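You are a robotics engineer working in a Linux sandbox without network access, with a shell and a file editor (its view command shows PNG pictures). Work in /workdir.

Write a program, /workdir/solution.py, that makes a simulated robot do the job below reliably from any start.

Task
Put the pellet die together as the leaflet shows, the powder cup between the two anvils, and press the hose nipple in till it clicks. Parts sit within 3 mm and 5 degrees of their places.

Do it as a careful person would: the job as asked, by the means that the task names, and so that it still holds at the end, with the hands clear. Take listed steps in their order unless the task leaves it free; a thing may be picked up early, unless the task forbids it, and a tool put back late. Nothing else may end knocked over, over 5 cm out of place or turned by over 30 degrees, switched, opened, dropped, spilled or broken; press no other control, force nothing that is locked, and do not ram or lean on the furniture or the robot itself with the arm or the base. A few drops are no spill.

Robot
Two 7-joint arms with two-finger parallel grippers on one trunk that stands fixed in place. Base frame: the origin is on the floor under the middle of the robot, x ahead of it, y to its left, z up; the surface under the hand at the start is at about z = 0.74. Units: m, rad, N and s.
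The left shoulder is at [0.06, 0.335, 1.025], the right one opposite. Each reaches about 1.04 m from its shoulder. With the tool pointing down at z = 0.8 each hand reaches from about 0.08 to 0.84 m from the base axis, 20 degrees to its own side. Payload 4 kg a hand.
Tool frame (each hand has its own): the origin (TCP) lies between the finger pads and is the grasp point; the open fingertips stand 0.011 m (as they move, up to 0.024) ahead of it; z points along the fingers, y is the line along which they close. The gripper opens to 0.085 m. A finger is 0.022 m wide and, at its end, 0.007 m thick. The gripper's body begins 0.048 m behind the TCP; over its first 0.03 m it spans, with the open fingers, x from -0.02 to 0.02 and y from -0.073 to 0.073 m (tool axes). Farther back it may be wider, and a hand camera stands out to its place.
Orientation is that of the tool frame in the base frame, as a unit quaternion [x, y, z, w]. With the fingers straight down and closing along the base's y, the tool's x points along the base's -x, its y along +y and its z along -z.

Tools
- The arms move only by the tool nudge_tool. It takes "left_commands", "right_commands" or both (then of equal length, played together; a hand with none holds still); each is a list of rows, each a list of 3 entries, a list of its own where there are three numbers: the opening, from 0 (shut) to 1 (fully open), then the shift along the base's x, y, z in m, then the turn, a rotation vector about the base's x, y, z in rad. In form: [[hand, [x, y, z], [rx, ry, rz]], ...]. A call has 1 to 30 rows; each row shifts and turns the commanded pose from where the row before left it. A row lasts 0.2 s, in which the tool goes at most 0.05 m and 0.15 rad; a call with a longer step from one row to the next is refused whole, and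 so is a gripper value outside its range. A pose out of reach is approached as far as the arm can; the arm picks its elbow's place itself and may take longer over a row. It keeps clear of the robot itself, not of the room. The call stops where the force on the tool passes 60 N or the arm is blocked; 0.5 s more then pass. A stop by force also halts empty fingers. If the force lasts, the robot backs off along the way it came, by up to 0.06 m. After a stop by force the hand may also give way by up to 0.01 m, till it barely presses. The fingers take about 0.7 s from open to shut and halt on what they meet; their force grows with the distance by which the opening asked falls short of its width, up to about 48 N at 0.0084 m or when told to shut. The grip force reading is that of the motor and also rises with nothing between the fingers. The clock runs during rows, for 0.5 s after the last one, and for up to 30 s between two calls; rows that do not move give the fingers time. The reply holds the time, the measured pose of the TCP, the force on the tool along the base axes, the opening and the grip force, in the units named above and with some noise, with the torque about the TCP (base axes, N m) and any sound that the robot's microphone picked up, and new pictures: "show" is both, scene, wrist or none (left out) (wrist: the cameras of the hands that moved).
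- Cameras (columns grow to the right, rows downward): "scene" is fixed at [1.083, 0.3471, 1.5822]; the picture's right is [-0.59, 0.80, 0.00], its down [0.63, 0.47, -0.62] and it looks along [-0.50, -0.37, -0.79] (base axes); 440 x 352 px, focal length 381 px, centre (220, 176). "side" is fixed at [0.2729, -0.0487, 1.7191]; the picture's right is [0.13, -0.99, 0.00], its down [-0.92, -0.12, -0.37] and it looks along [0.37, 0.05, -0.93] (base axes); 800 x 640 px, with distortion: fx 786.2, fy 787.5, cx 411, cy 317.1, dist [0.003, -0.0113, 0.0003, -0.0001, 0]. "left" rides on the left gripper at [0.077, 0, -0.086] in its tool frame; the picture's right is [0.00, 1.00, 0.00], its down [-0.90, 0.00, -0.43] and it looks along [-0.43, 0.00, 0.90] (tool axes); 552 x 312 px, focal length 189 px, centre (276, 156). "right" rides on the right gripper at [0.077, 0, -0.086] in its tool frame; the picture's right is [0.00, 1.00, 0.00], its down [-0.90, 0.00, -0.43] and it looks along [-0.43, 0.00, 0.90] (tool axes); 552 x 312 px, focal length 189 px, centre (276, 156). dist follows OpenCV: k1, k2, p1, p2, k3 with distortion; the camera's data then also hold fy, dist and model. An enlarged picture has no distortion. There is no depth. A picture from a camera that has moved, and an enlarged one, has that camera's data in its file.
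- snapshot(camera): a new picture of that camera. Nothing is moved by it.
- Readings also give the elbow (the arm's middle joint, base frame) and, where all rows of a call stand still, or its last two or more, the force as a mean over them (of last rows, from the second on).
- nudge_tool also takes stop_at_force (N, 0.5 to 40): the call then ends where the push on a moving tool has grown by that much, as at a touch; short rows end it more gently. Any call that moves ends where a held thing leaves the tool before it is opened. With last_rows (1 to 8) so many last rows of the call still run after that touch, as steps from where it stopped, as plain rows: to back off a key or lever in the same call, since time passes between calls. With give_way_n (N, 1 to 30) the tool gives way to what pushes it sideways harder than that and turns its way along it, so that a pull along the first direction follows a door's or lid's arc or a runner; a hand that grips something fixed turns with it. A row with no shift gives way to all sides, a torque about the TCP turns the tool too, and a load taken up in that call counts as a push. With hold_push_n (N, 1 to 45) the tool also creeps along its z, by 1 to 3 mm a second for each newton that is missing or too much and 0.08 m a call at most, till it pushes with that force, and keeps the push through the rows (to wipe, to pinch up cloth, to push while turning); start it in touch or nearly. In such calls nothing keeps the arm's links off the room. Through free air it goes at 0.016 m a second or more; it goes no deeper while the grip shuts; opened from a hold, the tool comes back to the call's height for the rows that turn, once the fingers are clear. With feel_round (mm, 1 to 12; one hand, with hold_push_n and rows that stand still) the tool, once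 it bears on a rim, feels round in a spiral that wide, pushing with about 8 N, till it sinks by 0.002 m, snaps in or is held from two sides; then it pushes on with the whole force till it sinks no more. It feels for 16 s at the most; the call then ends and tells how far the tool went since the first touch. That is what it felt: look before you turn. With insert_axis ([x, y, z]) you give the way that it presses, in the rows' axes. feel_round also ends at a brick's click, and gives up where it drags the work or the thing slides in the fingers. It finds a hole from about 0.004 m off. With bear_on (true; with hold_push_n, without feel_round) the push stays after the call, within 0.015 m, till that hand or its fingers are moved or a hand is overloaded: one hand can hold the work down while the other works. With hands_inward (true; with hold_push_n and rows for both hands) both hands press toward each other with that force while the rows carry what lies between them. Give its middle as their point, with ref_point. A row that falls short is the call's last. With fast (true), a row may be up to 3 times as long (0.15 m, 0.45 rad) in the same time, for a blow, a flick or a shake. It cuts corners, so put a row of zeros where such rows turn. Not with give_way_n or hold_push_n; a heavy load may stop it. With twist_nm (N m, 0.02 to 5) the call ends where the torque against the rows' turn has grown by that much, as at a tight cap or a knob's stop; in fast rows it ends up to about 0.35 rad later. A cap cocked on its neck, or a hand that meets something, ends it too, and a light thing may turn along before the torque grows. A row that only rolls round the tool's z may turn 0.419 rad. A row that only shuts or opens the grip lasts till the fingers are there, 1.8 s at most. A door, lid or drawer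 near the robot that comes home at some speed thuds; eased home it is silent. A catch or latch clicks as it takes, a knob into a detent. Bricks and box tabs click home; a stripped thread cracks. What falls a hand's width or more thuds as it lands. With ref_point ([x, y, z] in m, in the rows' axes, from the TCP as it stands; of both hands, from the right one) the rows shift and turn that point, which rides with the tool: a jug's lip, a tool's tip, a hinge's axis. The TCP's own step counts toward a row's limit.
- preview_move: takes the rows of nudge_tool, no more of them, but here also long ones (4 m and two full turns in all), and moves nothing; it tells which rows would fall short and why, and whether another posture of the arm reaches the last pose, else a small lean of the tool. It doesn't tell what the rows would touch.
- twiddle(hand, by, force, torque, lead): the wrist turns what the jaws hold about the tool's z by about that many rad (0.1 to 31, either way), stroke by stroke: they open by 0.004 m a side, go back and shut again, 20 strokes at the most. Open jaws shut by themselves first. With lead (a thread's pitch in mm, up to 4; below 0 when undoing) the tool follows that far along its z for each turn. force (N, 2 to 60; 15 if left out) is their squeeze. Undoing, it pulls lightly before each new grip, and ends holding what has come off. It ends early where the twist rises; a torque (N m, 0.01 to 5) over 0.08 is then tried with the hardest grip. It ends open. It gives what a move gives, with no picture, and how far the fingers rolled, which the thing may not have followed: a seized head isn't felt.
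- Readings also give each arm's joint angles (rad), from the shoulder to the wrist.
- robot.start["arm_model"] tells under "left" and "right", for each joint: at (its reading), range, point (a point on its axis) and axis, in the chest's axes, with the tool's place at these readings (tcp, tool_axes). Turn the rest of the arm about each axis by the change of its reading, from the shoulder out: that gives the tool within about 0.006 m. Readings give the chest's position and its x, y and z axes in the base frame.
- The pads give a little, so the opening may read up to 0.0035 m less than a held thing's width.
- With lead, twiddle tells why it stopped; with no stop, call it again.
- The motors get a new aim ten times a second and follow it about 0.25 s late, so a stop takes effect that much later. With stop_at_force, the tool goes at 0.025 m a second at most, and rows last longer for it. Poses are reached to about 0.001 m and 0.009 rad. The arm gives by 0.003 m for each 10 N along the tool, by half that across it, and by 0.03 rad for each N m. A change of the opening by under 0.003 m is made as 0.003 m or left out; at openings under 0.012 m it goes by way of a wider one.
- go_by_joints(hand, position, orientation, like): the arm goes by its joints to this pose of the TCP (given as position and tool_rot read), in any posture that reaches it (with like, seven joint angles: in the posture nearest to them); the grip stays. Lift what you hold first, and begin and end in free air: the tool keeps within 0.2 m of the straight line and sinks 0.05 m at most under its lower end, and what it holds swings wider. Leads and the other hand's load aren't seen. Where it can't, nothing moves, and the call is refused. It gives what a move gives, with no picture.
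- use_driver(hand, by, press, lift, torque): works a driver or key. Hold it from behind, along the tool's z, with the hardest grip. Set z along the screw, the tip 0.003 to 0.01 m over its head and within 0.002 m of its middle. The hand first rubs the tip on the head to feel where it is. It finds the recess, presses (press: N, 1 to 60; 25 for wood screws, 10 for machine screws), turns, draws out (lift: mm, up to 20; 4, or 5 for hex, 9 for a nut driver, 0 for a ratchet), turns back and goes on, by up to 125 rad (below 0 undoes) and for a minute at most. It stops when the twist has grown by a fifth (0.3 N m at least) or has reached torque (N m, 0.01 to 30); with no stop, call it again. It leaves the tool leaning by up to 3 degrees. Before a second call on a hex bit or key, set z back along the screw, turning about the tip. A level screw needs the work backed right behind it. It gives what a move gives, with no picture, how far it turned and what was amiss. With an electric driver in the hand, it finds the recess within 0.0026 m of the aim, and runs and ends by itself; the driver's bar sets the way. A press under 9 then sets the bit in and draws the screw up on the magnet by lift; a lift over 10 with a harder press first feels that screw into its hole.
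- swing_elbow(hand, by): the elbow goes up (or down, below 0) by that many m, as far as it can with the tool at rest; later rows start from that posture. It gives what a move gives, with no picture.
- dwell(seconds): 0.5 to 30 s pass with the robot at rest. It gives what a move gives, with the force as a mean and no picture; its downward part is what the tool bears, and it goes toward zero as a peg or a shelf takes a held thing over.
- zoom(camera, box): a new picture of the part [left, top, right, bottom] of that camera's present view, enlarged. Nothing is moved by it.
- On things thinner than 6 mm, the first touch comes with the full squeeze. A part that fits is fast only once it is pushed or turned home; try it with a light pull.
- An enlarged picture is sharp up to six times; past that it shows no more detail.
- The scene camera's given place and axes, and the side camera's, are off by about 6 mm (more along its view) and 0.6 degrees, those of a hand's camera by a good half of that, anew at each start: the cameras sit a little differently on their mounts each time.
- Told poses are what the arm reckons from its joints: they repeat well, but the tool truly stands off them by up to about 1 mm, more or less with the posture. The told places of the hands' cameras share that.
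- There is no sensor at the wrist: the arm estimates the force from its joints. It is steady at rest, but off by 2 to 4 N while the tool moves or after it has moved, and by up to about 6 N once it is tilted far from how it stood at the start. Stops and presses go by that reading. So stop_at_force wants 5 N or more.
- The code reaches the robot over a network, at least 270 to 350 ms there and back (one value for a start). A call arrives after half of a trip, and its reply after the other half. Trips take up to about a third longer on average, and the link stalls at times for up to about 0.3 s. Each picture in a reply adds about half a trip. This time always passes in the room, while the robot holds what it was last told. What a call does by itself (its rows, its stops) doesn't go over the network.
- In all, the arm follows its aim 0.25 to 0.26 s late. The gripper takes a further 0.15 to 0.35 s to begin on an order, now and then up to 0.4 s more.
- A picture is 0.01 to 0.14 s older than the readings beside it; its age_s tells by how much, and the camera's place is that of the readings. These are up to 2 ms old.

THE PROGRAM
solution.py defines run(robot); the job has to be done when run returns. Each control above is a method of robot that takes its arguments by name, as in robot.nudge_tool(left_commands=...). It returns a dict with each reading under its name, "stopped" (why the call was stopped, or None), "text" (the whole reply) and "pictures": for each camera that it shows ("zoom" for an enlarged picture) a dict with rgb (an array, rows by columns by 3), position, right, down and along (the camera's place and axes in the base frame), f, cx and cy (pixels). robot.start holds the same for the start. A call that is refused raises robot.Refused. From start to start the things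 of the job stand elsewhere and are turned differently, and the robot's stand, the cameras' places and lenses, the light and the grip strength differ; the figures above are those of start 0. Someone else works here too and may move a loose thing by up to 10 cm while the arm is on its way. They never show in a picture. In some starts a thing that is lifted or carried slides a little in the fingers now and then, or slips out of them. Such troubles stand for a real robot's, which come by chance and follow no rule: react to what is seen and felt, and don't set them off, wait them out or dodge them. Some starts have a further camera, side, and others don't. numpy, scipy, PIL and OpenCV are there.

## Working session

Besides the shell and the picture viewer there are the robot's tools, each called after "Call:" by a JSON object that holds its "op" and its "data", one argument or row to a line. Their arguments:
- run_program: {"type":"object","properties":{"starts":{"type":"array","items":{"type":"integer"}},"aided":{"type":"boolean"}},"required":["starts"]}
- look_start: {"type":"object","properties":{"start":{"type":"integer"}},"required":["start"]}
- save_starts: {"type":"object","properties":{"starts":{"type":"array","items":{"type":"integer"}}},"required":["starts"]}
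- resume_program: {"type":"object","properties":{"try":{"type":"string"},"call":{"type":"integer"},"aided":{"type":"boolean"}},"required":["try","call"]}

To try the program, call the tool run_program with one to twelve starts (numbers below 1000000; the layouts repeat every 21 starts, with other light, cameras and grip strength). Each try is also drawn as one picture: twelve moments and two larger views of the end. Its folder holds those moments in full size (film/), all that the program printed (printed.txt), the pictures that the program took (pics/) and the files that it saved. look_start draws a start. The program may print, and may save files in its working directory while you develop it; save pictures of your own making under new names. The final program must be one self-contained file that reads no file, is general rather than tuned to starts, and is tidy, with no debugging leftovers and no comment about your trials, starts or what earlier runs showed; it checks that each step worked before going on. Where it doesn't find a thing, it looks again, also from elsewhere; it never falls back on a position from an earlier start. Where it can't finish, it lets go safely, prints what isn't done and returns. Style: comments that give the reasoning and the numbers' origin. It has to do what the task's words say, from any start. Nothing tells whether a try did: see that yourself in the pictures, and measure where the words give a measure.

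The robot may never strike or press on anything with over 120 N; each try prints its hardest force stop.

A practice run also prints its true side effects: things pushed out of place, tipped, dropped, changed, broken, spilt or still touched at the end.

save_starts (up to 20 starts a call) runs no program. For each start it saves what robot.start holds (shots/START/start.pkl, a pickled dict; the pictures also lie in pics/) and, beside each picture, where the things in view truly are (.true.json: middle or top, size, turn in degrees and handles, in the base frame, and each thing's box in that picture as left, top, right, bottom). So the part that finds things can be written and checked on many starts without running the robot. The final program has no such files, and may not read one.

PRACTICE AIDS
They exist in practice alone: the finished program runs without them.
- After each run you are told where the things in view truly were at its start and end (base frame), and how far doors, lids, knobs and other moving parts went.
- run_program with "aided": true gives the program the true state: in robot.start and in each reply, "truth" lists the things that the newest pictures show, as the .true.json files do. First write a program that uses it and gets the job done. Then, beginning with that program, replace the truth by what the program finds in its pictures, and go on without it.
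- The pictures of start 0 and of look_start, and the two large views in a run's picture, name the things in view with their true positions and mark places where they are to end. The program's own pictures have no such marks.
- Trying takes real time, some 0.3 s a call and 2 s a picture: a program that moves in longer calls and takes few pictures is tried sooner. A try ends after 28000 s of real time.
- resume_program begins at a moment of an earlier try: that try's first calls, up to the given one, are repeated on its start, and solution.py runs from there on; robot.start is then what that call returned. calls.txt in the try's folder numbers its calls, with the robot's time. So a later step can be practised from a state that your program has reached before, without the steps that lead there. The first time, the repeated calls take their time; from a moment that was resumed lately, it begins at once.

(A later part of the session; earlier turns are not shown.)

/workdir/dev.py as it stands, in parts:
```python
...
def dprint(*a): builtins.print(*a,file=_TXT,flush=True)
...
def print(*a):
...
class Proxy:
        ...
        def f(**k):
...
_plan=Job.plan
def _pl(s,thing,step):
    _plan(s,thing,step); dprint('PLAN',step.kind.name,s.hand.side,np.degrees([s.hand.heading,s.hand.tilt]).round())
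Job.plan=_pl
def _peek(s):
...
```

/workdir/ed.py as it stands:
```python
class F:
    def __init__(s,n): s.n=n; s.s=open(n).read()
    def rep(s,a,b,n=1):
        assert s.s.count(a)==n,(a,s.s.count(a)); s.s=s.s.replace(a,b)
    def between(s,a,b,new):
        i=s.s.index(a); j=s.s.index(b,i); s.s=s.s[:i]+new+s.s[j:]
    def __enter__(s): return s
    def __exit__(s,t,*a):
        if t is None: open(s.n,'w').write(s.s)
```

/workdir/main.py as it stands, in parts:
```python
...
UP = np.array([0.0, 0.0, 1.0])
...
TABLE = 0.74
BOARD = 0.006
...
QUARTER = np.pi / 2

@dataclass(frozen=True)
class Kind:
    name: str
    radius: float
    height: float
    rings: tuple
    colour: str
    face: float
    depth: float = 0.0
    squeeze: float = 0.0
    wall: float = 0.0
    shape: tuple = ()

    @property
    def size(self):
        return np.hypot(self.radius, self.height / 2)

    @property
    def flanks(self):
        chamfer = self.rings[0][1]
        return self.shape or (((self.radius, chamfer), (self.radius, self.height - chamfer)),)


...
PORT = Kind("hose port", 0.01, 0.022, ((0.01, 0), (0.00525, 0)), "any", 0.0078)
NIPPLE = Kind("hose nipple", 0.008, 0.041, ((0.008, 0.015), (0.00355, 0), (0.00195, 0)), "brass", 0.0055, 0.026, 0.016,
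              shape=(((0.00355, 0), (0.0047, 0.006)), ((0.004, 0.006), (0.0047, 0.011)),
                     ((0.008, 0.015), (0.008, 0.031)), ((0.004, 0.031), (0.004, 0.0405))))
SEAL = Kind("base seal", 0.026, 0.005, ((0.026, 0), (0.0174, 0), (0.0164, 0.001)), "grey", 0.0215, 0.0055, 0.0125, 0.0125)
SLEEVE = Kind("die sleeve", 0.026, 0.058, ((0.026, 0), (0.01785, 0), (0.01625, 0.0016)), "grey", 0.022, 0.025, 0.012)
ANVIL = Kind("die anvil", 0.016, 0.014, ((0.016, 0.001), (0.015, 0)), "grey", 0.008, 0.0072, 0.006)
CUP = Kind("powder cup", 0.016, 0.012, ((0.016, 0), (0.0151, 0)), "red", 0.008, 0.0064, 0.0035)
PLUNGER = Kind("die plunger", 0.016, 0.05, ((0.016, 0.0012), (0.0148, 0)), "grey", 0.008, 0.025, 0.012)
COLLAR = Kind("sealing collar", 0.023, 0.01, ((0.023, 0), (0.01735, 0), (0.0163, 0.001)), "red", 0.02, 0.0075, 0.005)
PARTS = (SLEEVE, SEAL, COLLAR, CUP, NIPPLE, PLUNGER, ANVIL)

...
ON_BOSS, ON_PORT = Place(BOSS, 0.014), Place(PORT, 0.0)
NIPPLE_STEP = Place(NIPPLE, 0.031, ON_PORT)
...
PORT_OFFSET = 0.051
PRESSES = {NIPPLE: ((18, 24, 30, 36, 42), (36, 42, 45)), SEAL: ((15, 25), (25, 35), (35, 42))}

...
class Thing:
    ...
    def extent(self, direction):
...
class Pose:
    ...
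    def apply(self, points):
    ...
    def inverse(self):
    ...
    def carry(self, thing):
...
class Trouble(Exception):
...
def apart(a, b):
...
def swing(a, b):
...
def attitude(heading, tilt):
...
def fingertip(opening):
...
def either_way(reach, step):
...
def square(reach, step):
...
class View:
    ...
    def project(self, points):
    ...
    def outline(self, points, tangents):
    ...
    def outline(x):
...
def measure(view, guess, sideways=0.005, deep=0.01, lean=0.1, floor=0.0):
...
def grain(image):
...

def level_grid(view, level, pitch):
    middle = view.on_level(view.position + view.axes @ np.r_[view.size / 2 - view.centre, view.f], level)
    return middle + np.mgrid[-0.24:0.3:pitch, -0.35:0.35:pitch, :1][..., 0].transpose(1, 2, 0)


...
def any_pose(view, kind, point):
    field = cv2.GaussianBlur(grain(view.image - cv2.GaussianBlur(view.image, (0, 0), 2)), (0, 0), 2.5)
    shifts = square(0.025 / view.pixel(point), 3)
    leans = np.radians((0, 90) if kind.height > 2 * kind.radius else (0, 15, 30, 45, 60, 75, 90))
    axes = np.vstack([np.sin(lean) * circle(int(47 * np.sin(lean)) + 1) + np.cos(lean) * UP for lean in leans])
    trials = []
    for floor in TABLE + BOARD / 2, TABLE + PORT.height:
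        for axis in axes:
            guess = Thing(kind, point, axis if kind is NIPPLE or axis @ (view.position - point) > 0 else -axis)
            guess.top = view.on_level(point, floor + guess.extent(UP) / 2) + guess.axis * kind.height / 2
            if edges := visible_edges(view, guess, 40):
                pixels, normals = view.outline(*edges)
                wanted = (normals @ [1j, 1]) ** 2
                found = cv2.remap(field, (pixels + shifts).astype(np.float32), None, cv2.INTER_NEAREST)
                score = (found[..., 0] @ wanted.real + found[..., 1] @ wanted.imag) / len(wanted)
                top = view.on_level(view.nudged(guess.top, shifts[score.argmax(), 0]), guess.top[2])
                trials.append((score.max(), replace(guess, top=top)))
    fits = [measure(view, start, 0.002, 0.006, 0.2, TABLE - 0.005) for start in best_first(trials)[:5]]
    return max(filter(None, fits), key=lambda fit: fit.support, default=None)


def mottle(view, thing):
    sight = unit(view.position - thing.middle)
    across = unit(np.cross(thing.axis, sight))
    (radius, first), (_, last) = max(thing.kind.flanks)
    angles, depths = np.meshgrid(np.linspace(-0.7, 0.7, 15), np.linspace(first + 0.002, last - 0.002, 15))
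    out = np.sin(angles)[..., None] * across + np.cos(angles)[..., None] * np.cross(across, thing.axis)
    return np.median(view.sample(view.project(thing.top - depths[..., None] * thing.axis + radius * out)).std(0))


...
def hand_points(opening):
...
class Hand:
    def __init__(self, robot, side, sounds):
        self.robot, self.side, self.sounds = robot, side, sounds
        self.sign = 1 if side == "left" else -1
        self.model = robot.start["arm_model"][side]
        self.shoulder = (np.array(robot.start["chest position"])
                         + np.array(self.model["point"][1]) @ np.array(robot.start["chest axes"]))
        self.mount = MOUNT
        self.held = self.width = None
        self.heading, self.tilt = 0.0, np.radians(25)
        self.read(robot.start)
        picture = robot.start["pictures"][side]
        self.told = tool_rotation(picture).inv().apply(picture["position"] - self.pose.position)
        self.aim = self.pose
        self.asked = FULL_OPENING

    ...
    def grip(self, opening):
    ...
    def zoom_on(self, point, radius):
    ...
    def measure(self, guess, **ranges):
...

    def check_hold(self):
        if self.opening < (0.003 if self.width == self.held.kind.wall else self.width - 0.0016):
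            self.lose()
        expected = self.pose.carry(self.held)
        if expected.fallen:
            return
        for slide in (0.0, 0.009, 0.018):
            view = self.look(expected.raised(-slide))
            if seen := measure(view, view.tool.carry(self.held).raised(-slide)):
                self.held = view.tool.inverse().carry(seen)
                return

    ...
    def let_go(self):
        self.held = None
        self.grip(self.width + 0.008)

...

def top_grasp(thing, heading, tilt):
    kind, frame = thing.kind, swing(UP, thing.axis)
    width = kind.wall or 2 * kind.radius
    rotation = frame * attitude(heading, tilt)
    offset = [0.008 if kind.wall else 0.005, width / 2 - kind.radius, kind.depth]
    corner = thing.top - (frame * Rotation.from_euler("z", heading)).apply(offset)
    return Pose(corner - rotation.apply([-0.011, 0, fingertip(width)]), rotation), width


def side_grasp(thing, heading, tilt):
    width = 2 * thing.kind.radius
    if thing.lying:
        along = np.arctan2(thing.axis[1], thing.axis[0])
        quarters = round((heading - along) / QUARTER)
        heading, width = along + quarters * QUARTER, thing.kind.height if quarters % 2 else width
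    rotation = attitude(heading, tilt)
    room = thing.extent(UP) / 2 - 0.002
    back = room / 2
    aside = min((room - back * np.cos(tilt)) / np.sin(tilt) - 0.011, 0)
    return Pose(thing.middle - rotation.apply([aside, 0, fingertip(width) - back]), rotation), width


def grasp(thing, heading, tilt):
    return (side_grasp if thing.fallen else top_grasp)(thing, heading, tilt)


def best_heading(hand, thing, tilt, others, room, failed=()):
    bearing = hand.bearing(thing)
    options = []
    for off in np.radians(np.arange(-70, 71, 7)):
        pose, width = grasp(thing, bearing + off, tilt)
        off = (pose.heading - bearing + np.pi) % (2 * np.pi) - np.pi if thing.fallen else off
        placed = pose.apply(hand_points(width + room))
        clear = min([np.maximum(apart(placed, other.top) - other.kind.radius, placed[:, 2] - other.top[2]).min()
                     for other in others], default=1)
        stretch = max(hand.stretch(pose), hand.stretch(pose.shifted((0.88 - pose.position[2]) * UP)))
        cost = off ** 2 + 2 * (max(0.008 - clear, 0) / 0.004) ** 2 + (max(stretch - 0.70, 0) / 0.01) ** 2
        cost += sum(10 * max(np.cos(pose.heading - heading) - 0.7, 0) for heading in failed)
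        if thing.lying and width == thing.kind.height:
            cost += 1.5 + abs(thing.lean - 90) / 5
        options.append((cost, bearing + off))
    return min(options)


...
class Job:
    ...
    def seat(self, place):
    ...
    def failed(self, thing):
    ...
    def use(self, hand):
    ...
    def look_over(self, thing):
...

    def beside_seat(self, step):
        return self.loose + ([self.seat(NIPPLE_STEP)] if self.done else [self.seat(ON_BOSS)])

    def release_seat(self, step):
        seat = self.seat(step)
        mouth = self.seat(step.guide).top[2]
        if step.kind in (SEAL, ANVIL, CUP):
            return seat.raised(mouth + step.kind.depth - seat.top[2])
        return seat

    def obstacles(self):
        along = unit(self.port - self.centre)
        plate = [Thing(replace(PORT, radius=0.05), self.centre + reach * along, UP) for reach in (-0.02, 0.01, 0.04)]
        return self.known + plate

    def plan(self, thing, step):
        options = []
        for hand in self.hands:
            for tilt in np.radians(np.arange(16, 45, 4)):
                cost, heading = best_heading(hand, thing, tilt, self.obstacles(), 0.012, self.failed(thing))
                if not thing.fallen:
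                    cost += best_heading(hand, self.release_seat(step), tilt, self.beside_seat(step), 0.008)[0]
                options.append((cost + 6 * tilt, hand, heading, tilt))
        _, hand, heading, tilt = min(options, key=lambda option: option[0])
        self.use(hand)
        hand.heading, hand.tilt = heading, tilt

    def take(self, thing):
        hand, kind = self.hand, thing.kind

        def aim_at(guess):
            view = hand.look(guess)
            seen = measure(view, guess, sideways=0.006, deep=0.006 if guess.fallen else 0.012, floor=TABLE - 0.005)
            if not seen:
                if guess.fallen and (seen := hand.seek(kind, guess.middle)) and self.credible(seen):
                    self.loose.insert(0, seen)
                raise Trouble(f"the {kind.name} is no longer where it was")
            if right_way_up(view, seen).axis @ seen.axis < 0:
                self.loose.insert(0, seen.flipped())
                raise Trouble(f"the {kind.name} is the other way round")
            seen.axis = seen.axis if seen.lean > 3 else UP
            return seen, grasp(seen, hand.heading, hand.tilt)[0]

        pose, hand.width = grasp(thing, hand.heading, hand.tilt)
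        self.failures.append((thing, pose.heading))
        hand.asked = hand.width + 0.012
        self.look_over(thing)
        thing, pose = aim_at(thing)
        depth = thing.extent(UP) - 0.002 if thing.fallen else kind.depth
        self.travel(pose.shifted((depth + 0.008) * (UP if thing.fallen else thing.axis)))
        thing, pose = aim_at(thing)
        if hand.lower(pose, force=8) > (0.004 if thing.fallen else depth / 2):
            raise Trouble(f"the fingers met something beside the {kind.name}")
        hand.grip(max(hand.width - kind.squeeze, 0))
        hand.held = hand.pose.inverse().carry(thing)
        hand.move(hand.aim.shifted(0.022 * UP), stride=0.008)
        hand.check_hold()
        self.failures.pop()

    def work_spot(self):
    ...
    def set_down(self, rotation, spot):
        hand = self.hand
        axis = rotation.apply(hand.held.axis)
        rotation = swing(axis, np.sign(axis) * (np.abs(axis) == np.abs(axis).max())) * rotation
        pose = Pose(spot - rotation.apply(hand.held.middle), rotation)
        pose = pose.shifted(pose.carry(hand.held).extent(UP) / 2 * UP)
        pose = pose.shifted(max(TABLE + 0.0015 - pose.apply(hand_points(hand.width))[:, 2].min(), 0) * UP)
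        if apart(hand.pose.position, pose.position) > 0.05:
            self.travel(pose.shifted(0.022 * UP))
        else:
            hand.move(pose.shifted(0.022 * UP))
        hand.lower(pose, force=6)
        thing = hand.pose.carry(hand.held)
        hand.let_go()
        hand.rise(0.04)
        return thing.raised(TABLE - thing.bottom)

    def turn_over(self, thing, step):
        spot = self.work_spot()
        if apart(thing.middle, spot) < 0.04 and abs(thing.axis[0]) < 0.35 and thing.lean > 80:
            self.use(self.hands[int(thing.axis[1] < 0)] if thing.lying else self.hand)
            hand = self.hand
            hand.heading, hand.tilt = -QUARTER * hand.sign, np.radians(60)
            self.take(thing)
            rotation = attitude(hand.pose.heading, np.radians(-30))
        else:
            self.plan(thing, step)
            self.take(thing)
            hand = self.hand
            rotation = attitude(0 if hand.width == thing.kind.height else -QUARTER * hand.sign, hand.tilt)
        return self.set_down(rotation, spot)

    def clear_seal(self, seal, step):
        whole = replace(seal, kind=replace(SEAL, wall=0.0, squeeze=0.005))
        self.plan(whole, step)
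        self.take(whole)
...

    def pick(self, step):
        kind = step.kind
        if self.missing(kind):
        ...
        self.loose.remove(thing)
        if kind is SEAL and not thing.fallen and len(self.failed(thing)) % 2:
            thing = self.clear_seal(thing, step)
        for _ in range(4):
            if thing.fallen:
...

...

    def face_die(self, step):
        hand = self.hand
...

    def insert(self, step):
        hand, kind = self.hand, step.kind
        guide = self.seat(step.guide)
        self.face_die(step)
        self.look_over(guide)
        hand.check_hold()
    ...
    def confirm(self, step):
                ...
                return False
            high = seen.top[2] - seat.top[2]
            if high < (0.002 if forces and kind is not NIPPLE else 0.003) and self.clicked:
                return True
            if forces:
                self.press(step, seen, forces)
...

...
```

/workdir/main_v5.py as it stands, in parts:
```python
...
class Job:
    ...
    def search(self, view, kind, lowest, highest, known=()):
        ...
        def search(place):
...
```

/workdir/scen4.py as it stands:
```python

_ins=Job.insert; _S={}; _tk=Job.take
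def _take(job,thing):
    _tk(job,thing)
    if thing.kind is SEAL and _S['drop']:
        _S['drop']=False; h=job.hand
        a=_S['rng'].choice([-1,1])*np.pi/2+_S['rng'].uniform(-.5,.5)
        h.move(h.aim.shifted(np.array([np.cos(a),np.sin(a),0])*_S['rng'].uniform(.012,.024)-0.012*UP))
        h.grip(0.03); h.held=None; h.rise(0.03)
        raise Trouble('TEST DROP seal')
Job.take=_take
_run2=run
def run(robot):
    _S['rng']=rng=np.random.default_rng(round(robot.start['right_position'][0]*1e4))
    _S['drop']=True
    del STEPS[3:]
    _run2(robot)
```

View /workdir/v/a.png

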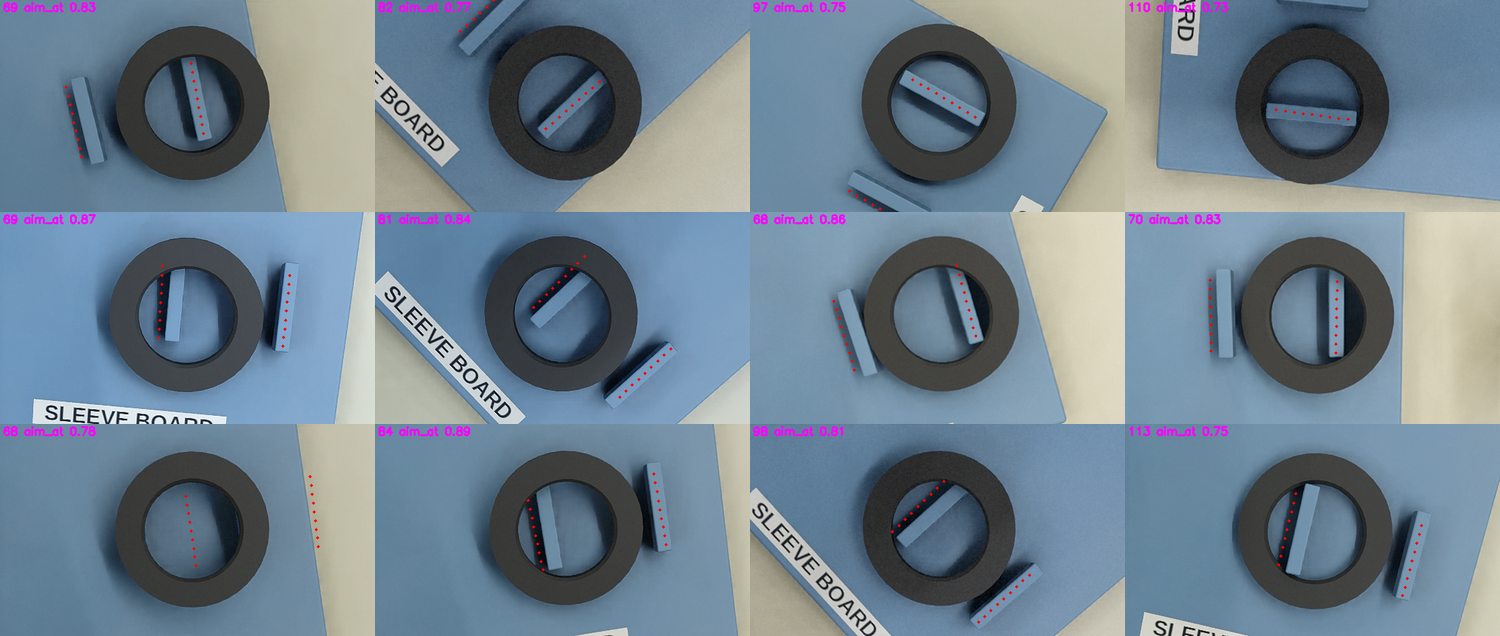

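```bash
cd /workdir && cat > e2.py <<'EOF'
from ed import F
with F('main.py') as f:
    f.rep('''@dataclass(frozen=True)
class Kind:''','''@dataclass(frozen=True)
class Grip:
    width: float
    depth: float
    squeeze: float
    aside: float = 0.0
    give: float = 0.0016
    room: float = 0.012


@dataclass(frozen=True)
class Kind:''')
    f.rep('''    depth: float = 0.0
    squeeze: float = 0.0
    wall: float = 0.0
''','''    grip: Grip = None
''')
    f.rep('"brass", 0.0055, 0.026, 0.016,','"brass", 0.0055, Grip(0.016, 0.026, 0.016),')
    f.rep('0.0215, 0.0055, 0.0125, 0.0125)','0.0215, Grip(0.0125, 0.0055, 0.0125, aside=0.01975, give=0.005))')
    f.rep('0.022, 0.025, 0.012)','0.022, Grip(0.052, 0.025, 0.012))')
    f.rep('0.008, 0.0072, 0.006)','0.008, Grip(0.032, 0.0072, 0.006))')
    f.rep('0.008, 0.0064, 0.0035)','0.008, Grip(0.032, 0.0064, 0.0035))')
    f.rep('0.008, 0.025, 0.012)','0.008, Grip(0.032, 0.025, 0.012))')
    f.rep('0.02, 0.0075, 0.005)','0.02, Grip(0.046, 0.0075, 0.005))')
    f.rep('''PARTS = (SLEEVE''','''REST = Kind("seal rest", 0.002, 0.0075, (), "blue", 0.0)
PARTS = (SLEEVE''')
    f.rep('''def level_grid(''','''def crisp_grain(view, blur):
    return cv2.GaussianBlur(grain(view.image - cv2.GaussianBlur(view.image, (0, 0), 2)), (0, 0), blur)


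def agreement(field, pixels, normals):
    wanted = (normals @ [1j, 1]) ** 2
    found = cv2.remap(field, pixels.astype(np.float32), None, cv2.INTER_NEAREST)
    return found[..., 0] * wanted.real + found[..., 1] * wanted.imag


def level_grid(''')
    f.rep('''    field = cv2.GaussianBlur(grain(view.image - cv2.GaussianBlur(view.image, (0, 0), 2)), (0, 0), 2.5)
''','''    field = crisp_grain(view, 2.5)
''')
    f.rep('''                wanted = (normals @ [1j, 1]) ** 2
                found = cv2.remap(field, (pixels + shifts).astype(np.float32), None, cv2.INTER_NEAREST)
                score = (found[..., 0] @ wanted.real + found[..., 1] @ wanted.imag) / len(wanted)
''','''                score = agreement(field, pixels + shifts, normals).mean(1)
''')
    f.rep('''def mottle(''','''def rests_near(view, seal):
    field = crisp_grain(view, 1.5)
    layout = np.array([[x, y, 0] for x in either_way(0.012, 0.003) for y in (-0.0195, 0.0195)])
    sides = np.vstack([layout + [0, y, 0] for y in (-REST.radius, REST.radius)])
    middles = np.r_[seal.top[:2], TABLE + BOARD + REST.height] + square(0.045, 0.001) @ np.eye(2, 3)
    trials = []
    for angle in range(0, 180, 4):
        turn = Rotation.from_euler("z", angle, degrees=True)
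        points = middles + turn.apply(sides)
        normals = view.outline(seal.top + turn.apply(sides), turn.apply([1.0, 0, 0]))[1]
        beside = abs(apart(points, seal.top) - SEAL.face) > 0.006
        score = (agreement(field, view.project(points), normals) * beside).mean(1)
        trials.append((score.max(), middles[score.argmax()] + turn.apply(layout)))
    score, points = max(trials, key=lambda trial: trial[0])
    return [Thing(REST, point, UP) for point in points] if score > 0.3 else []


def mottle(''')
    f.rep('self.held = self.width = None','self.held = self.hold = None')
    f.rep('''        if self.opening < (0.003 if self.width == self.held.kind.wall else self.width - 0.0016):
''','''        if self.opening < self.hold.width - self.hold.give:
''')
    f.rep('''    def check_hold(self):''','''    def close_on(self, thing):
        hold = self.hold
        self.grip(max(hold.width - hold.squeeze, 0))
        if not -hold.give < self.opening - hold.width < 0.0015:
            self.grip(hold.width + hold.room)
            raise Trouble(f"the fingers did not close on the {thing.kind.name} alone")
        self.held = self.pose.inverse().carry(thing)

    def check_hold(self):''')
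    f.rep('self.grip(self.width + 0.008)','self.grip(self.hold.width + 0.008)')
    f.between('def top_grasp(','def grasp(','''def top_grasp(thing, heading, tilt):
    hold, frame = thing.kind.grip, swing(UP, thing.axis)
    rotation = frame * attitude(heading, tilt)
    back = 0.005 / np.tan(2 * tilt) if hold.aside else 0.005
    corner = thing.top - (frame * Rotation.from_euler("z", heading)).apply([back, -hold.aside, hold.depth])
    return Pose(corner - rotation.apply([-0.011, 0, fingertip(hold.width)]), rotation), hold


def side_grasp(thing, heading, tilt):
    hold = replace(thing.kind.grip, width=2 * thing.kind.radius, give=0.015 if thing.kind is SEAL else Grip.give)
    if thing.lying:
        along = np.arctan2(thing.axis[1], thing.axis[0])
        quarters = round((heading - along) / QUARTER)
        heading, hold = along + quarters * QUARTER, replace(hold, width=thing.kind.height) if quarters % 2 else hold
    rotation = attitude(heading, tilt)
    room = thing.extent(UP) / 2 - 0.002
    back = room / 2
    aside = min((room - back * np.cos(tilt)) / np.sin(tilt) - 0.011, 0)
    return Pose(thing.middle - rotation.apply([aside, 0, fingertip(hold.width) - back]), rotation), hold


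''')
    f.rep('others, room, failed=()):','others, failed=(), room=None):')
    f.rep('pose, width = grasp(thing, bearing + off, tilt)','pose, hold = grasp(thing, bearing + off, tilt)')
    f.rep('hand_points(width + room)','hand_points(hold.width + (room or hold.room))')
    f.rep('if thing.lying and width == thing.kind.height:','if thing.lying and hold.width == thing.kind.height:')
    f.rep('mouth + step.kind.depth - seat','mouth + step.kind.grip.depth - seat')
    f.between('    def plan(self','    def take(','''    def plan(self, step, *ways, least_tilt=16, rests=()):
        options = []
        for hand, thing, tilt in product(self.hands, ways, np.radians(np.arange(least_tilt, 45, 4))):
            cost, heading = best_heading(hand, thing, tilt, [*self.obstacles(), *rests], self.failed(thing))
            if not thing.fallen and not rests:
                cost += self.release_heading(hand, step, tilt)[0]
            options.append((cost + 6 * tilt, hand, thing, heading, tilt))
        _, hand, thing, heading, tilt = min(options, key=lambda option: option[0])
        self.use(hand)
        hand.heading, hand.tilt = heading, tilt
        return thing

''')
    f.between('    def beside_seat(','    def release_seat(','')
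    f.rep('''    def obstacles(self):''','''    def release_heading(self, hand, step, tilt):
        beside = self.loose + [self.seat(NIPPLE_STEP if self.done else ON_BOSS)]
        return best_heading(hand, self.release_seat(step), tilt, beside, room=0.008)

    def obstacles(self):''')
    f.between('    def face_die(','    def insert(','')
    f.rep('        self.face_die(step)\n','        _, hand.heading = self.release_heading(hand, step, hand.tilt)\n')
    f.rep('pose, hand.width = grasp(','pose, hand.hold = grasp(')
    f.rep('hand.asked = hand.width + 0.012','hand.asked = hand.hold.width + hand.hold.room')
    f.rep('if thing.fallen else kind.depth','if thing.fallen else hand.hold.depth')
    f.rep('''        hand.grip(max(hand.width - kind.squeeze, 0))
        hand.held = hand.pose.inverse().carry(thing)
''','''        hand.close_on(thing)
''')
    f.rep('hand_points(hand.width)','hand_points(hand.hold.width)')
    f.rep('''            self.plan(thing, step)
            self.take(thing)
            hand = self.hand
            rotation = attitude(0 if hand.width ==''','''            self.take(self.plan(step, thing))
            hand = self.hand
            rotation = attitude(0 if hand.hold.width ==''')
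    f.between('    def clear_seal(','    def pick(','''    def free_seal(self, seal, step):
        self.look_over(self.plan(step, seal))
        seal = self.hand.measure(seal) or seal
        if not (rests := rests_near(self.hand.zoom_on(seal.top, 0.055), seal)):
            return seal
        pinches = [Grip(0.0105, 0.005, 0.0105, aside=side * 0.0208, give=0.003, room=0.006) for side in (1, -1)]
        ways = [replace(seal, kind=replace(SEAL, grip=pinch)) for pinch in pinches]
        self.take(self.plan(step, *ways, least_tilt=36, rests=rests))
        return replace(self.set_down(attitude(0, self.hand.tilt), self.work_spot()), kind=SEAL)

''')
    f.rep('''        if kind is SEAL and not thing.fallen and len(self.failed(thing)) % 2:
            thing = self.clear_seal(thing, step)
''','''        if kind is SEAL and not thing.fallen and thing.bottom < TABLE + BOARD + REST.height / 2:
            thing = self.free_seal(thing, step)
''')
    f.rep('''        self.plan(thing, step)
        self.take(thing)

''','''        self.take(self.plan(step, thing))

''')
with F('dev.py') as f:
    f.between('def _pl(','Job.plan=_pl','''def _pl(s,step,*a,**k):
    t=_plan(s,step,*a,**k); dprint('PLAN',step.kind.name,s.hand.side,np.degrees([s.hand.heading,s.hand.tilt]).round(),t.kind.grip.aside or '','rests' if k else ''); return t
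''')
EOF
python3 e2.py && grep -n "\.width\b" main.py | grep -v "hold.width"; grep -n "\.wall\|kind\.depth\|kind\.squeeze" main.py; python3 -c "import main"; cat main.py dev.py scen4.py > solution.py; sed -i 's/del STEPS\[3:\]/del STEPS[2:]/' solution.py scen4.py
```

```text
(no output)
```

Call:
{"op": "run_program", "data": {
  "starts": [95,3,7,44,45,46,47,48],
  "aided": true
}}

```text
start 95: the program ran to its end; ended at 191 s after 120 calls; force stops 0; side effects: none; picture: runs/032_start95/film.png
truly, at the start (base frame, m): die base middle [0.696, -0.016, 0.758], turned -68.0 degrees; base seal middle [0.618, 0.162, 0.756], turned -96.0 degrees; die sleeve middle [0.67, 0.333, 0.769], turned 34.0 degrees; sealing collar middle [0.898, 0.23, 0.745], turned 21.0 degrees; die anvil middle [0.645, -0.257, 0.753], turned -96.0 degrees; die anvil middle [0.697, -0.339, 0.753], turned -96.0 degrees; garnet powder cup middle [0.63, -0.332, 0.752], turned -96.0 degrees; die plunger middle [0.722, -0.169, 0.765], turned 14.0 degrees; hose nipple middle [0.704, -0.265, 0.77], turned -96.0 degrees; sleeve board middle [0.673, 0.188, 0.747], turned -96.0 degrees; anvil board middle [0.695, -0.304, 0.75], turned -96.0 degrees
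truly, at the end (base frame, m): die base middle [0.696, -0.016, 0.758], turned -68.0 degrees; base seal middle [0.696, -0.015, 0.764], turned -104.0 degrees; die sleeve middle [0.67, 0.333, 0.769], turned 34.0 degrees; sealing collar middle [0.898, 0.23, 0.745], turned 21.0 degrees; die anvil middle [0.645, -0.257, 0.753], turned -96.0 degrees; die anvil middle [0.697, -0.339, 0.753], turned -96.0 degrees; garnet powder cup middle [0.63, -0.332, 0.752], turned -96.0 degrees; die plunger middle [0.722, -0.169, 0.765], turned 14.0 degrees; hose nipple middle [0.715, -0.062, 0.773], turned -78.0 degrees; anvil board middle [0.695, -0.304, 0.75], turned -96.0 degrees; sleeve board middle [0.673, 0.188, 0.747], turned -96.0 degrees
Trying again: TEST DROP seal.
  lies [('seal', [0.615, 0.143, 0.748], 0)]

start 3: the program ran to its end; ended at 194 s after 118 calls; force stops 0; side effects: none; picture: runs/032_start3/film.png
truly, at the start (base frame, m): die base middle [0.713, 0.034, 0.758], turned -67.0 degrees; base seal middle [0.652, 0.225, 0.756], turned -84.0 degrees; die sleeve middle [0.619, 0.434, 0.769], turned 176.0 degrees; sealing collar middle [0.793, 0.237, 0.751], turned -135.0 degrees; die anvil middle [0.655, -0.158, 0.753], turned -90.0 degrees; die anvil middle [0.715, -0.235, 0.753], turned -90.0 degrees; garnet powder cup middle [0.66, -0.226, 0.752], turned -54.0 degrees; die plunger middle [0.593, -0.032, 0.765], turned 129.0 degrees; hose nipple middle [0.715, -0.16, 0.77], turned -90.0 degrees; sleeve board middle [0.701, 0.262, 0.747], turned -84.0 degrees; anvil board middle [0.71, -0.2, 0.75], turned -90.0 degrees
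truly, at the end (base frame, m): die base middle [0.713, 0.034, 0.758], turned -67.0 degrees; base seal middle [0.713, 0.034, 0.764], turned -68.0 degrees; die sleeve middle [0.619, 0.434, 0.769], turned 176.0 degrees; sealing collar middle [0.792, 0.237, 0.751], turned -135.0 degrees; die anvil middle [0.655, -0.158, 0.753], turned -90.0 degrees; die anvil middle [0.715, -0.235, 0.753], turned -90.0 degrees; garnet powder cup middle [0.66, -0.226, 0.752], turned -54.0 degrees; die plunger middle [0.593, -0.032, 0.765], turned 129.0 degrees; hose nipple middle [0.732, -0.012, 0.773], turned -82.0 degrees; sleeve board middle [0.7, 0.261, 0.747], turned -84.0 degrees; anvil board middle [0.71, -0.2, 0.75], turned -90.0 degrees
Trying again: TEST DROP seal.
  lies [('seal', [0.65, 0.213, 0.753], 11)]

start 7: the program ran to its end; ended at 232 s after 131 calls; force stops 0; side effects: none; picture: runs/032_start7/film.png
truly, at the start (base frame, m): die base middle [0.679, 0.026, 0.758], turned -106.0 degrees; base seal middle [0.614, 0.281, 0.756], turned -99.0 degrees; die sleeve middle [0.797, 0.15, 0.769], turned -65.0 degrees; sealing collar middle [0.789, 0.39, 0.745], turned 142.0 degrees; die anvil middle [0.651, -0.171, 0.753], turned 59.0 degrees; die anvil middle [0.715, -0.235, 0.753], turned -90.0 degrees; garnet powder cup middle [0.648, -0.235, 0.752], turned -90.0 degrees; die plunger middle [0.527, -0.193, 0.765], turned -160.0 degrees; hose nipple middle [0.715, -0.16, 0.77], turned -90.0 degrees; sleeve board middle [0.671, 0.304, 0.747], turned -99.0 degrees; anvil board middle [0.71, -0.2, 0.75], turned -90.0 degrees
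truly, at the end (base frame, m): die base middle [0.679, 0.026, 0.758], turned -106.0 degrees; base seal middle [0.679, 0.026, 0.765], turned -161.0 degrees; die sleeve middle [0.797, 0.15, 0.769], turned -65.0 degrees; sealing collar middle [0.789, 0.39, 0.745], turned 142.0 degrees; die anvil middle [0.651, -0.171, 0.753], turned 59.0 degrees; die anvil middle [0.715, -0.235, 0.753], turned -90.0 degrees; garnet powder cup middle [0.648, -0.235, 0.752], turned -90.0 degrees; die plunger middle [0.527, -0.193, 0.765], turned -160.0 degrees; hose nipple middle [0.665, -0.022, 0.773], turned -35.0 degrees; sleeve board middle [0.671, 0.304, 0.747], turned -99.0 degrees; anvil board middle [0.71, -0.2, 0.75], turned -90.0 degrees
Trying again: the hose nipple has slipped out of the fingers.
Trying again: TEST DROP seal.
  lies [('seal', [0.61, 0.296, 0.753], 11)]

start 44: the program ran to its end; ended at 185 s after 113 calls; force stops 0; side effects: none; picture: runs/032_start44/film.png
truly, at the start (base frame, m): die base middle [0.727, 0.058, 0.758], turned -81.0 degrees; base seal middle [0.709, 0.309, 0.756], turned -93.0 degrees; die sleeve middle [0.691, 0.189, 0.769], turned 179.0 degrees; sealing collar middle [0.618, 0.22, 0.745], turned -90.0 degrees; die anvil middle [0.727, -0.101, 0.753], turned 60.0 degrees; die anvil middle [0.77, -0.188, 0.753], turned -91.0 degrees; garnet powder cup middle [0.703, -0.187, 0.752], turned -91.0 degrees; die plunger middle [0.556, -0.034, 0.765], turned -121.0 degrees; hose nipple middle [0.771, -0.113, 0.77], turned -91.0 degrees; anvil board middle [0.765, -0.153, 0.75], turned -91.0 degrees
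truly, at the end (base frame, m): die base middle [0.727, 0.058, 0.758], turned -81.0 degrees; base seal middle [0.727, 0.058, 0.764], turned -39.0 degrees; die sleeve middle [0.691, 0.189, 0.769], turned 179.0 degrees; sealing collar middle [0.618, 0.22, 0.745], turned -90.0 degrees; die anvil middle [0.727, -0.101, 0.753], turned 60.0 degrees; die anvil middle [0.77, -0.188, 0.753], turned -91.0 degrees; garnet powder cup middle [0.703, -0.187, 0.752], turned -91.0 degrees; die plunger middle [0.556, -0.034, 0.765], turned -121.0 degrees; hose nipple middle [0.735, 0.009, 0.773], turned -80.0 degrees; sleeve board middle [0.761, 0.337, 0.747], turned -93.0 degrees; anvil board middle [0.765, -0.153, 0.75], turned -91.0 degrees
Trying again: TEST DROP seal.
  lies [('seal', [0.706, 0.296, 0.754], 13)]

start 45: the program ran to its end; ended at 193 s after 112 calls; force stops 0; side effects: none; picture: runs/032_start45/film.png
truly, at the start (base frame, m): die base middle [0.713, 0.034, 0.758], turned -67.0 degrees; base seal middle [0.652, 0.225, 0.756], turned -84.0 degrees; die sleeve middle [0.619, 0.434, 0.769], turned 176.0 degrees; sealing collar middle [0.793, 0.237, 0.751], turned -135.0 degrees; die anvil middle [0.655, -0.158, 0.753], turned -90.0 degrees; die anvil middle [0.715, -0.235, 0.753], turned -90.0 degrees; garnet powder cup middle [0.66, -0.226, 0.752], turned -54.0 degrees; die plunger middle [0.593, -0.032, 0.765], turned 129.0 degrees; hose nipple middle [0.715, -0.16, 0.77], turned -90.0 degrees; sleeve board middle [0.701, 0.262, 0.747], turned -84.0 degrees; anvil board middle [0.71, -0.2, 0.75], turned -90.0 degrees
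truly, at the end (base frame, m): die base middle [0.713, 0.034, 0.758], turned -67.0 degrees; base seal middle [0.712, 0.035, 0.766], turned -99.0 degrees; die sleeve middle [0.619, 0.434, 0.769], turned 176.0 degrees; sealing collar middle [0.792, 0.237, 0.751], turned -135.0 degrees; die anvil middle [0.655, -0.158, 0.753], turned -90.0 degrees; die anvil middle [0.715, -0.235, 0.753], turned -90.0 degrees; garnet powder cup middle [0.66, -0.226, 0.752], turned -54.0 degrees; die plunger middle [0.593, -0.032, 0.765], turned 129.0 degrees; hose nipple middle [0.732, -0.012, 0.773], turned -83.0 degrees; sleeve board middle [0.701, 0.262, 0.747], turned -84.0 degrees; anvil board middle [0.71, -0.2, 0.75], turned -90.0 degrees
Trying again: TEST DROP seal.
  lies [('seal', [0.646, 0.252, 0.753], 11)]

start 46: the program ran to its end; ended at 204 s after 117 calls; force stops 0; side effects: none; picture: runs/032_start46/film.png
truly, at the start (base frame, m): die base middle [0.696, 0.068, 0.758], turned -105.0 degrees; base seal middle [0.709, 0.34, 0.756], turned -99.0 degrees; die sleeve middle [0.665, 0.216, 0.769], turned 144.0 degrees; sealing collar middle [0.686, 0.417, 0.751], turned 104.0 degrees; die anvil middle [0.705, -0.108, 0.753], turned -90.0 degrees; die anvil middle [0.765, -0.185, 0.753], turned -90.0 degrees; garnet powder cup middle [0.679, -0.179, 0.752], turned 103.0 degrees; die plunger middle [0.811, 0.048, 0.765], turned 121.0 degrees; hose nipple middle [0.765, -0.11, 0.77], turned -90.0 degrees; sleeve board middle [0.766, 0.364, 0.747], turned -99.0 degrees; anvil board middle [0.76, -0.15, 0.75], turned -90.0 degrees
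truly, at the end (base frame, m): die base middle [0.696, 0.068, 0.758], turned -105.0 degrees; base seal middle [0.696, 0.068, 0.764], turned -97.0 degrees; die sleeve middle [0.665, 0.216, 0.769], turned 144.0 degrees; sealing collar middle [0.684, 0.417, 0.751], turned 104.0 degrees; die anvil middle [0.705, -0.108, 0.753], turned -90.0 degrees; die anvil middle [0.765, -0.185, 0.753], turned -90.0 degrees; garnet powder cup middle [0.679, -0.179, 0.752], turned 103.0 degrees; die plunger middle [0.811, 0.048, 0.765], turned 121.0 degrees; hose nipple middle [0.683, 0.02, 0.773], turned -78.0 degrees; sleeve board middle [0.764, 0.363, 0.747], turned -99.0 degrees; anvil board middle [0.76, -0.15, 0.75], turned -90.0 degrees
Trying again: TEST DROP seal.
  lies [('seal', [0.712, 0.359, 0.748], 0)]

start 47: the program ran to its end; ended at 208 s after 123 calls; force stops 0; side effects: none; picture: runs/032_start47/film.png
truly, at the start (base frame, m): die base middle [0.712, -0.081, 0.758], turned -78.0 degrees; base seal middle [0.659, 0.191, 0.756], turned -92.0 degrees; die sleeve middle [0.774, 0.311, 0.773], turned 141.0 degrees; sealing collar middle [0.588, 0.213, 0.748], turned 164.0 degrees; die anvil middle [0.646, -0.272, 0.753], turned -77.0 degrees; die anvil middle [0.722, -0.333, 0.753], turned -77.0 degrees; garnet powder cup middle [0.642, -0.343, 0.752], turned 19.0 degrees; die plunger middle [0.529, -0.227, 0.765], turned 83.0 degrees; hose nipple middle [0.705, -0.26, 0.77], turned -77.0 degrees; anvil board middle [0.71, -0.3, 0.75], turned -77.0 degrees; sleeve board middle [0.713, 0.221, 0.747], turned -92.0 degrees
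truly, at the end (base frame, m): die base middle [0.712, -0.081, 0.758], turned -78.0 degrees; base seal middle [0.712, -0.081, 0.764], turned -167.0 degrees; die sleeve middle [0.774, 0.31, 0.773], turned 141.0 degrees; sealing collar middle [0.588, 0.213, 0.748], turned 163.0 degrees; die anvil middle [0.646, -0.272, 0.753], turned -77.0 degrees; die anvil middle [0.722, -0.333, 0.753], turned -77.0 degrees; garnet powder cup middle [0.642, -0.343, 0.752], turned 19.0 degrees; die plunger middle [0.529, -0.227, 0.765], turned 83.0 degrees; hose nipple middle [0.723, -0.13, 0.773], turned -68.0 degrees; anvil board middle [0.71, -0.3, 0.75], turned -77.0 degrees; sleeve board middle [0.713, 0.22, 0.747], turned -92.0 degrees
Trying again: TEST DROP seal.
  lies [('seal', [0.643, 0.178, 0.753], 11)]

start 48: the program ran to its end; ended at 285 s after 178 calls; force stops 0; side effects: none; picture: runs/032_start48/film.png
truly, at the start (base frame, m): die base middle [0.722, 0.028, 0.758], turned -110.0 degrees; base seal middle [0.644, 0.27, 0.756], turned -95.0 degrees; die sleeve middle [0.576, 0.141, 0.769], turned 165.0 degrees; sealing collar middle [0.808, 0.309, 0.751], turned -139.0 degrees; die anvil middle [0.653, -0.139, 0.753], turned -111.0 degrees; die anvil middle [0.681, -0.233, 0.753], turned -111.0 degrees; garnet powder cup middle [0.619, -0.209, 0.752], turned -111.0 degrees; die plunger middle [0.67, 0.167, 0.765], turned -34.0 degrees; hose nipple middle [0.709, -0.163, 0.77], turned -111.0 degrees; anvil board middle [0.689, -0.198, 0.75], turned -111.0 degrees; sleeve board middle [0.699, 0.297, 0.747], turned -95.0 degrees
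truly, at the end (base frame, m): die base middle [0.722, 0.028, 0.758], turned -110.0 degrees; base seal middle [0.723, 0.028, 0.765], turned 107.0 degrees; die sleeve middle [0.576, 0.141, 0.769], turned 165.0 degrees; sealing collar middle [0.806, 0.308, 0.75], turned -139.0 degrees; die anvil middle [0.653, -0.139, 0.753], turned -111.0 degrees; die anvil middle [0.681, -0.233, 0.753], turned -111.0 degrees; garnet powder cup middle [0.619, -0.209, 0.752], turned -111.0 degrees; die plunger middle [0.67, 0.167, 0.765], turned -34.0 degrees; hose nipple middle [0.705, -0.019, 0.773], turned -100.0 degrees; sleeve board middle [0.697, 0.296, 0.747], turned -95.0 degrees; anvil board middle [0.689, -0.198, 0.75], turned -111.0 degrees
Trying again: TEST DROP seal.
  lies [('seal', [0.645, 0.259, 0.753], 11)]
Trying again: the base seal has slipped out of the fingers.
  lies [('seal', [0.645, 0.256, 0.753], 11)]
Trying again: the base seal has slipped out of the fingers.
  lies [('seal', [0.51, 0.274, 0.742], 0)]
Trying again: the base seal is no longer where it was.
  lies [('seal', [0.487, 0.185, 0.742], 0)]
```

```bash
cd /workdir && for s in 45 7 48; do ./lg 032_start$s | tail -22 | grep -E "MEAS|PEEK|SQU|hold_push" | cut -c1-170; done; grep -h "MEAS inspect seal ok" runs/02[3-8]*/log.txt | sed 's/.*sup/sup/' | awk '{print}' | python3 -c "
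import sys,re,numpy as np
R=[]
for l in sys.stdin:
    m=re.search(r'd \[(.*?)\] lean ([\d.]+)(.*tt (\d+))?',l)
    d=[float(x) for x in m[1].split()]
    R.append((d[2],float(m[2]),float(m[4] or -1)))
R=np.array(sorted(R)); print(len(R)); print(R[R[:,0]>0.6].T)"
```

```text
PEEK 95 [('seal' [0.714 0.036 0.78] 1)]
PEEK 96 [('seal' [0.714 0.035 0.774] 11)]
#99 MEAS inspect seal ok sup 0.91 top [0.7129 0.036  0.7756] d [0.3 0.4 9.2] lean 8.2 err [-0.8  1.3 -0.9] tt 11
PEEK 99 [('seal' [0.714 0.035 0.774] 11)]
#101 MEAS inspect seal ok sup 0.94 top [0.7126 0.0362 0.7756] d [-0.1  0.6  1.2] lean 8.4 err [-1.2  1.5 -0.9] tt 11
SQUARE left [-35.   2.]
#103 MEAS press seal ok sup 0.92 top [0.7127 0.0362 0.776 ] d [ 0.1 -0.1  0.4] lean 9.6 err [-1.1  1.5 -0.5] tt 11
#106 t180.1 l n10 ask39.0 {'hold_push_n': 15 'give_way_n': 3} [0.7116 0.0351 0.8007] F [-2.7 0.3 12.8] o 0.04 g 2.8 
#107 t183.0 l n10 ask39.0 {'hold_push_n': 25 'give_way_n': 3} [0.7126 0.0363 0.7909] F [-0.7 0.3 17.5] o 0.0376 g 3.7 
#111 MEAS inspect seal ok sup 0.90 top [0.7121 0.0358 0.7673] d [-0.6  0.2  0.9] lean 1.8 err [ 0.1  0.9 -1.2] tt 3
PEEK 111 [('seal' [0.712 0.035 0.766] 3)]
PEEK 114 [('seal' [0.678 0.026 0.779] 1)]
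PEEK 115 [('seal' [0.679 0.025 0.774] 10)]
#118 MEAS inspect seal ok sup 0.96 top [0.6787 0.0244 0.7759] d [-0.2 -0.6  8.6] lean 8.6 err [-0.1 -0.3 -0.6] tt 10
PEEK 118 [('seal' [0.679 0.025 0.774] 10)]
#120 MEAS inspect seal ok sup 0.98 top [0.6792 0.0256 0.7767] d [0.3 0.7 1.4] lean 9.5 err [0.1 0.2 0.2] tt 10
SQUARE left [-17.   0.]
#122 MEAS press seal ok sup 0.92 top [0.6792 0.0254 0.7771] d [ 0.1 -0.2  0.4] lean 10.0 err [ 0.1 -0.1  0.6] tt 10
#125 t218.5 l n10 ask39.0 {'hold_push_n': 15 'give_way_n': 3} [0.6802 0.0256 0.797] F [-3.5 2.1 14.3] o 0.04 g 3.0 
#126 t221.4 l n10 ask39.0 {'hold_push_n': 25 'give_way_n': 3} [0.6805 0.0255 0.7906] F [-2.2 1.1 24.4] o 0.0405 g 6.1 
#130 MEAS inspect seal ok sup 0.94 top [0.6791 0.0249 0.7682] d [ 0.2 -0.   0.9] lean 0.2 err [ 0.1 -1.1  0.7] tt 1
PEEK 130 [('seal' [0.679 0.026 0.765] 1)]
PEEK 161 [('seal' [0.722 0.028 0.773] 18)]
#164 MEAS inspect seal ok sup 0.83 top [0.723  0.028  0.7743] d [ 0.2 -0.7  7.7] lean 13.0 err [ 0.8  0.5 -1.1] tt 18
PEEK 164 [('seal' [0.722 0.028 0.773] 18)]
#166 MEAS inspect seal ok sup 0.83 top [0.7231 0.0278 0.7741] d [ 0.3 -0.9 -0.5] lean 12.5 err [ 0.9  0.3 -1.4] tt 18
SQUARE left [15.  6.]
#168 MEAS press seal ok sup 0.83 top [0.7229 0.0279 0.7746] d [-0.1  0.1  0.5] lean 15.0 err [ 0.7  0.5 -0.8] tt 18
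#172 t272.5 l n10 ask39.0 {'hold_push_n': 15 'give_way_n': 3} [0.7219 0.0251 0.7957] F [-2.5 1.4 15.0] o 0.0396 g 2.7 
#173 t275.3 l n10 ask39.0 {'hold_push_n': 25 'give_way_n': 3} [0.7226 0.0248 0.7898] F [-1.7 0.8 24.8] o 0.0405 g 6.2 
#177 MEAS inspect seal ok sup 0.96 top [0.7227 0.0288 0.7668] d [-0.   0.1  0.2] lean 0.3 err [-0.3  0.8 -0.7] tt 0
PEEK 177 [('seal' [0.723 0.028 0.765] 0)]
108
[[ 0.7  0.9  0.9  1.1  1.1  1.2  1.2  1.4  1.5  1.6  1.6  1.7  1.8  1.9
   1.9  1.9  2.   2.3  2.4  2.4  2.5  2.5  2.6  2.6  2.6  2.7  2.7  2.7
   2.9  3.1  3.3  4.   6.   6.7  7.1  7.7  7.8  8.   8.4  8.5  8.5  8.5
   8.6  8.9  9.   9.1  9.4  9.6  9.7  9.7  9.8  9.8  9.8 10.  10.1 10.1
  10.2 10.3 10.4 10.4 10.5 10.6 10.7 10.8 10.8 10.8 10.9 11.1 11.1 12. ]
 [ 0.8  8.4  9.4  7.9  8.7  0.5  9.1  7.5  0.4  7.8  8.2  7.7  8.6  3.9
   4.6  8.3  4.6  3.8  2.   6.8  5.7  5.9  2.8  4.1  5.1  1.4  1.6  3.4
   5.1  0.4  0.4  0.3  0.9  0.3  0.1 12.9 15.2 11.  10.1 10.  11.3 15.8
   8.8  8.4  7.9  8.6  7.6  7.5  4.9  7.9  4.1  7.8  8.5  4.1  3.8  3.9
   2.5  8.5  3.4  4.7  2.8  0.4  6.7  0.5  4.9  5.1  3.8  0.5  0.6  0.6]
 [ 0.  10.  11.   9.  10.   2.   9.   9.   0.   9.   8.   9.  10.   7.
   5.   9.   6.   5.   5.   8.   6.   6.   4.   5.   5.   3.   2.   5.
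   6.   2.   1.   0.   2.   2.   1.  13.  19.  16.  10.  11.  14.  18.
  11.  10.   9.   9.   9.   9.   6.   8.   5.   9.  10.   5.   5.   6.
   5.   9.   5.   6.   5.   3.   8.   2.   6.   7.   4.   2.   1.   0. ]]
```

```bash
cd /workdir && python3 - <<'EOF'
from ed import F
with F('main.py') as f:
    f.rep('SEAL: ((15, 25), (25, 35), (35, 42))','SEAL: ((15, 25, 30), (25, 35, 40), (35, 42))')
    f.rep('''            high = seen.top[2] - seat.top[2]
            if high < (0.002 if forces and kind is not NIPPLE else 0.003) and self.clicked:
                return True
''','''            high = seen.top[2] - seat.top[2]
            if high < 0.003 and self.clicked if kind is NIPPLE else high < (0.002 if forces else 0.003):
                return True
''')
EOF
cat main.py dev.py > solution.py; cp main.py main_v6.py
```

```text
(no output)
```

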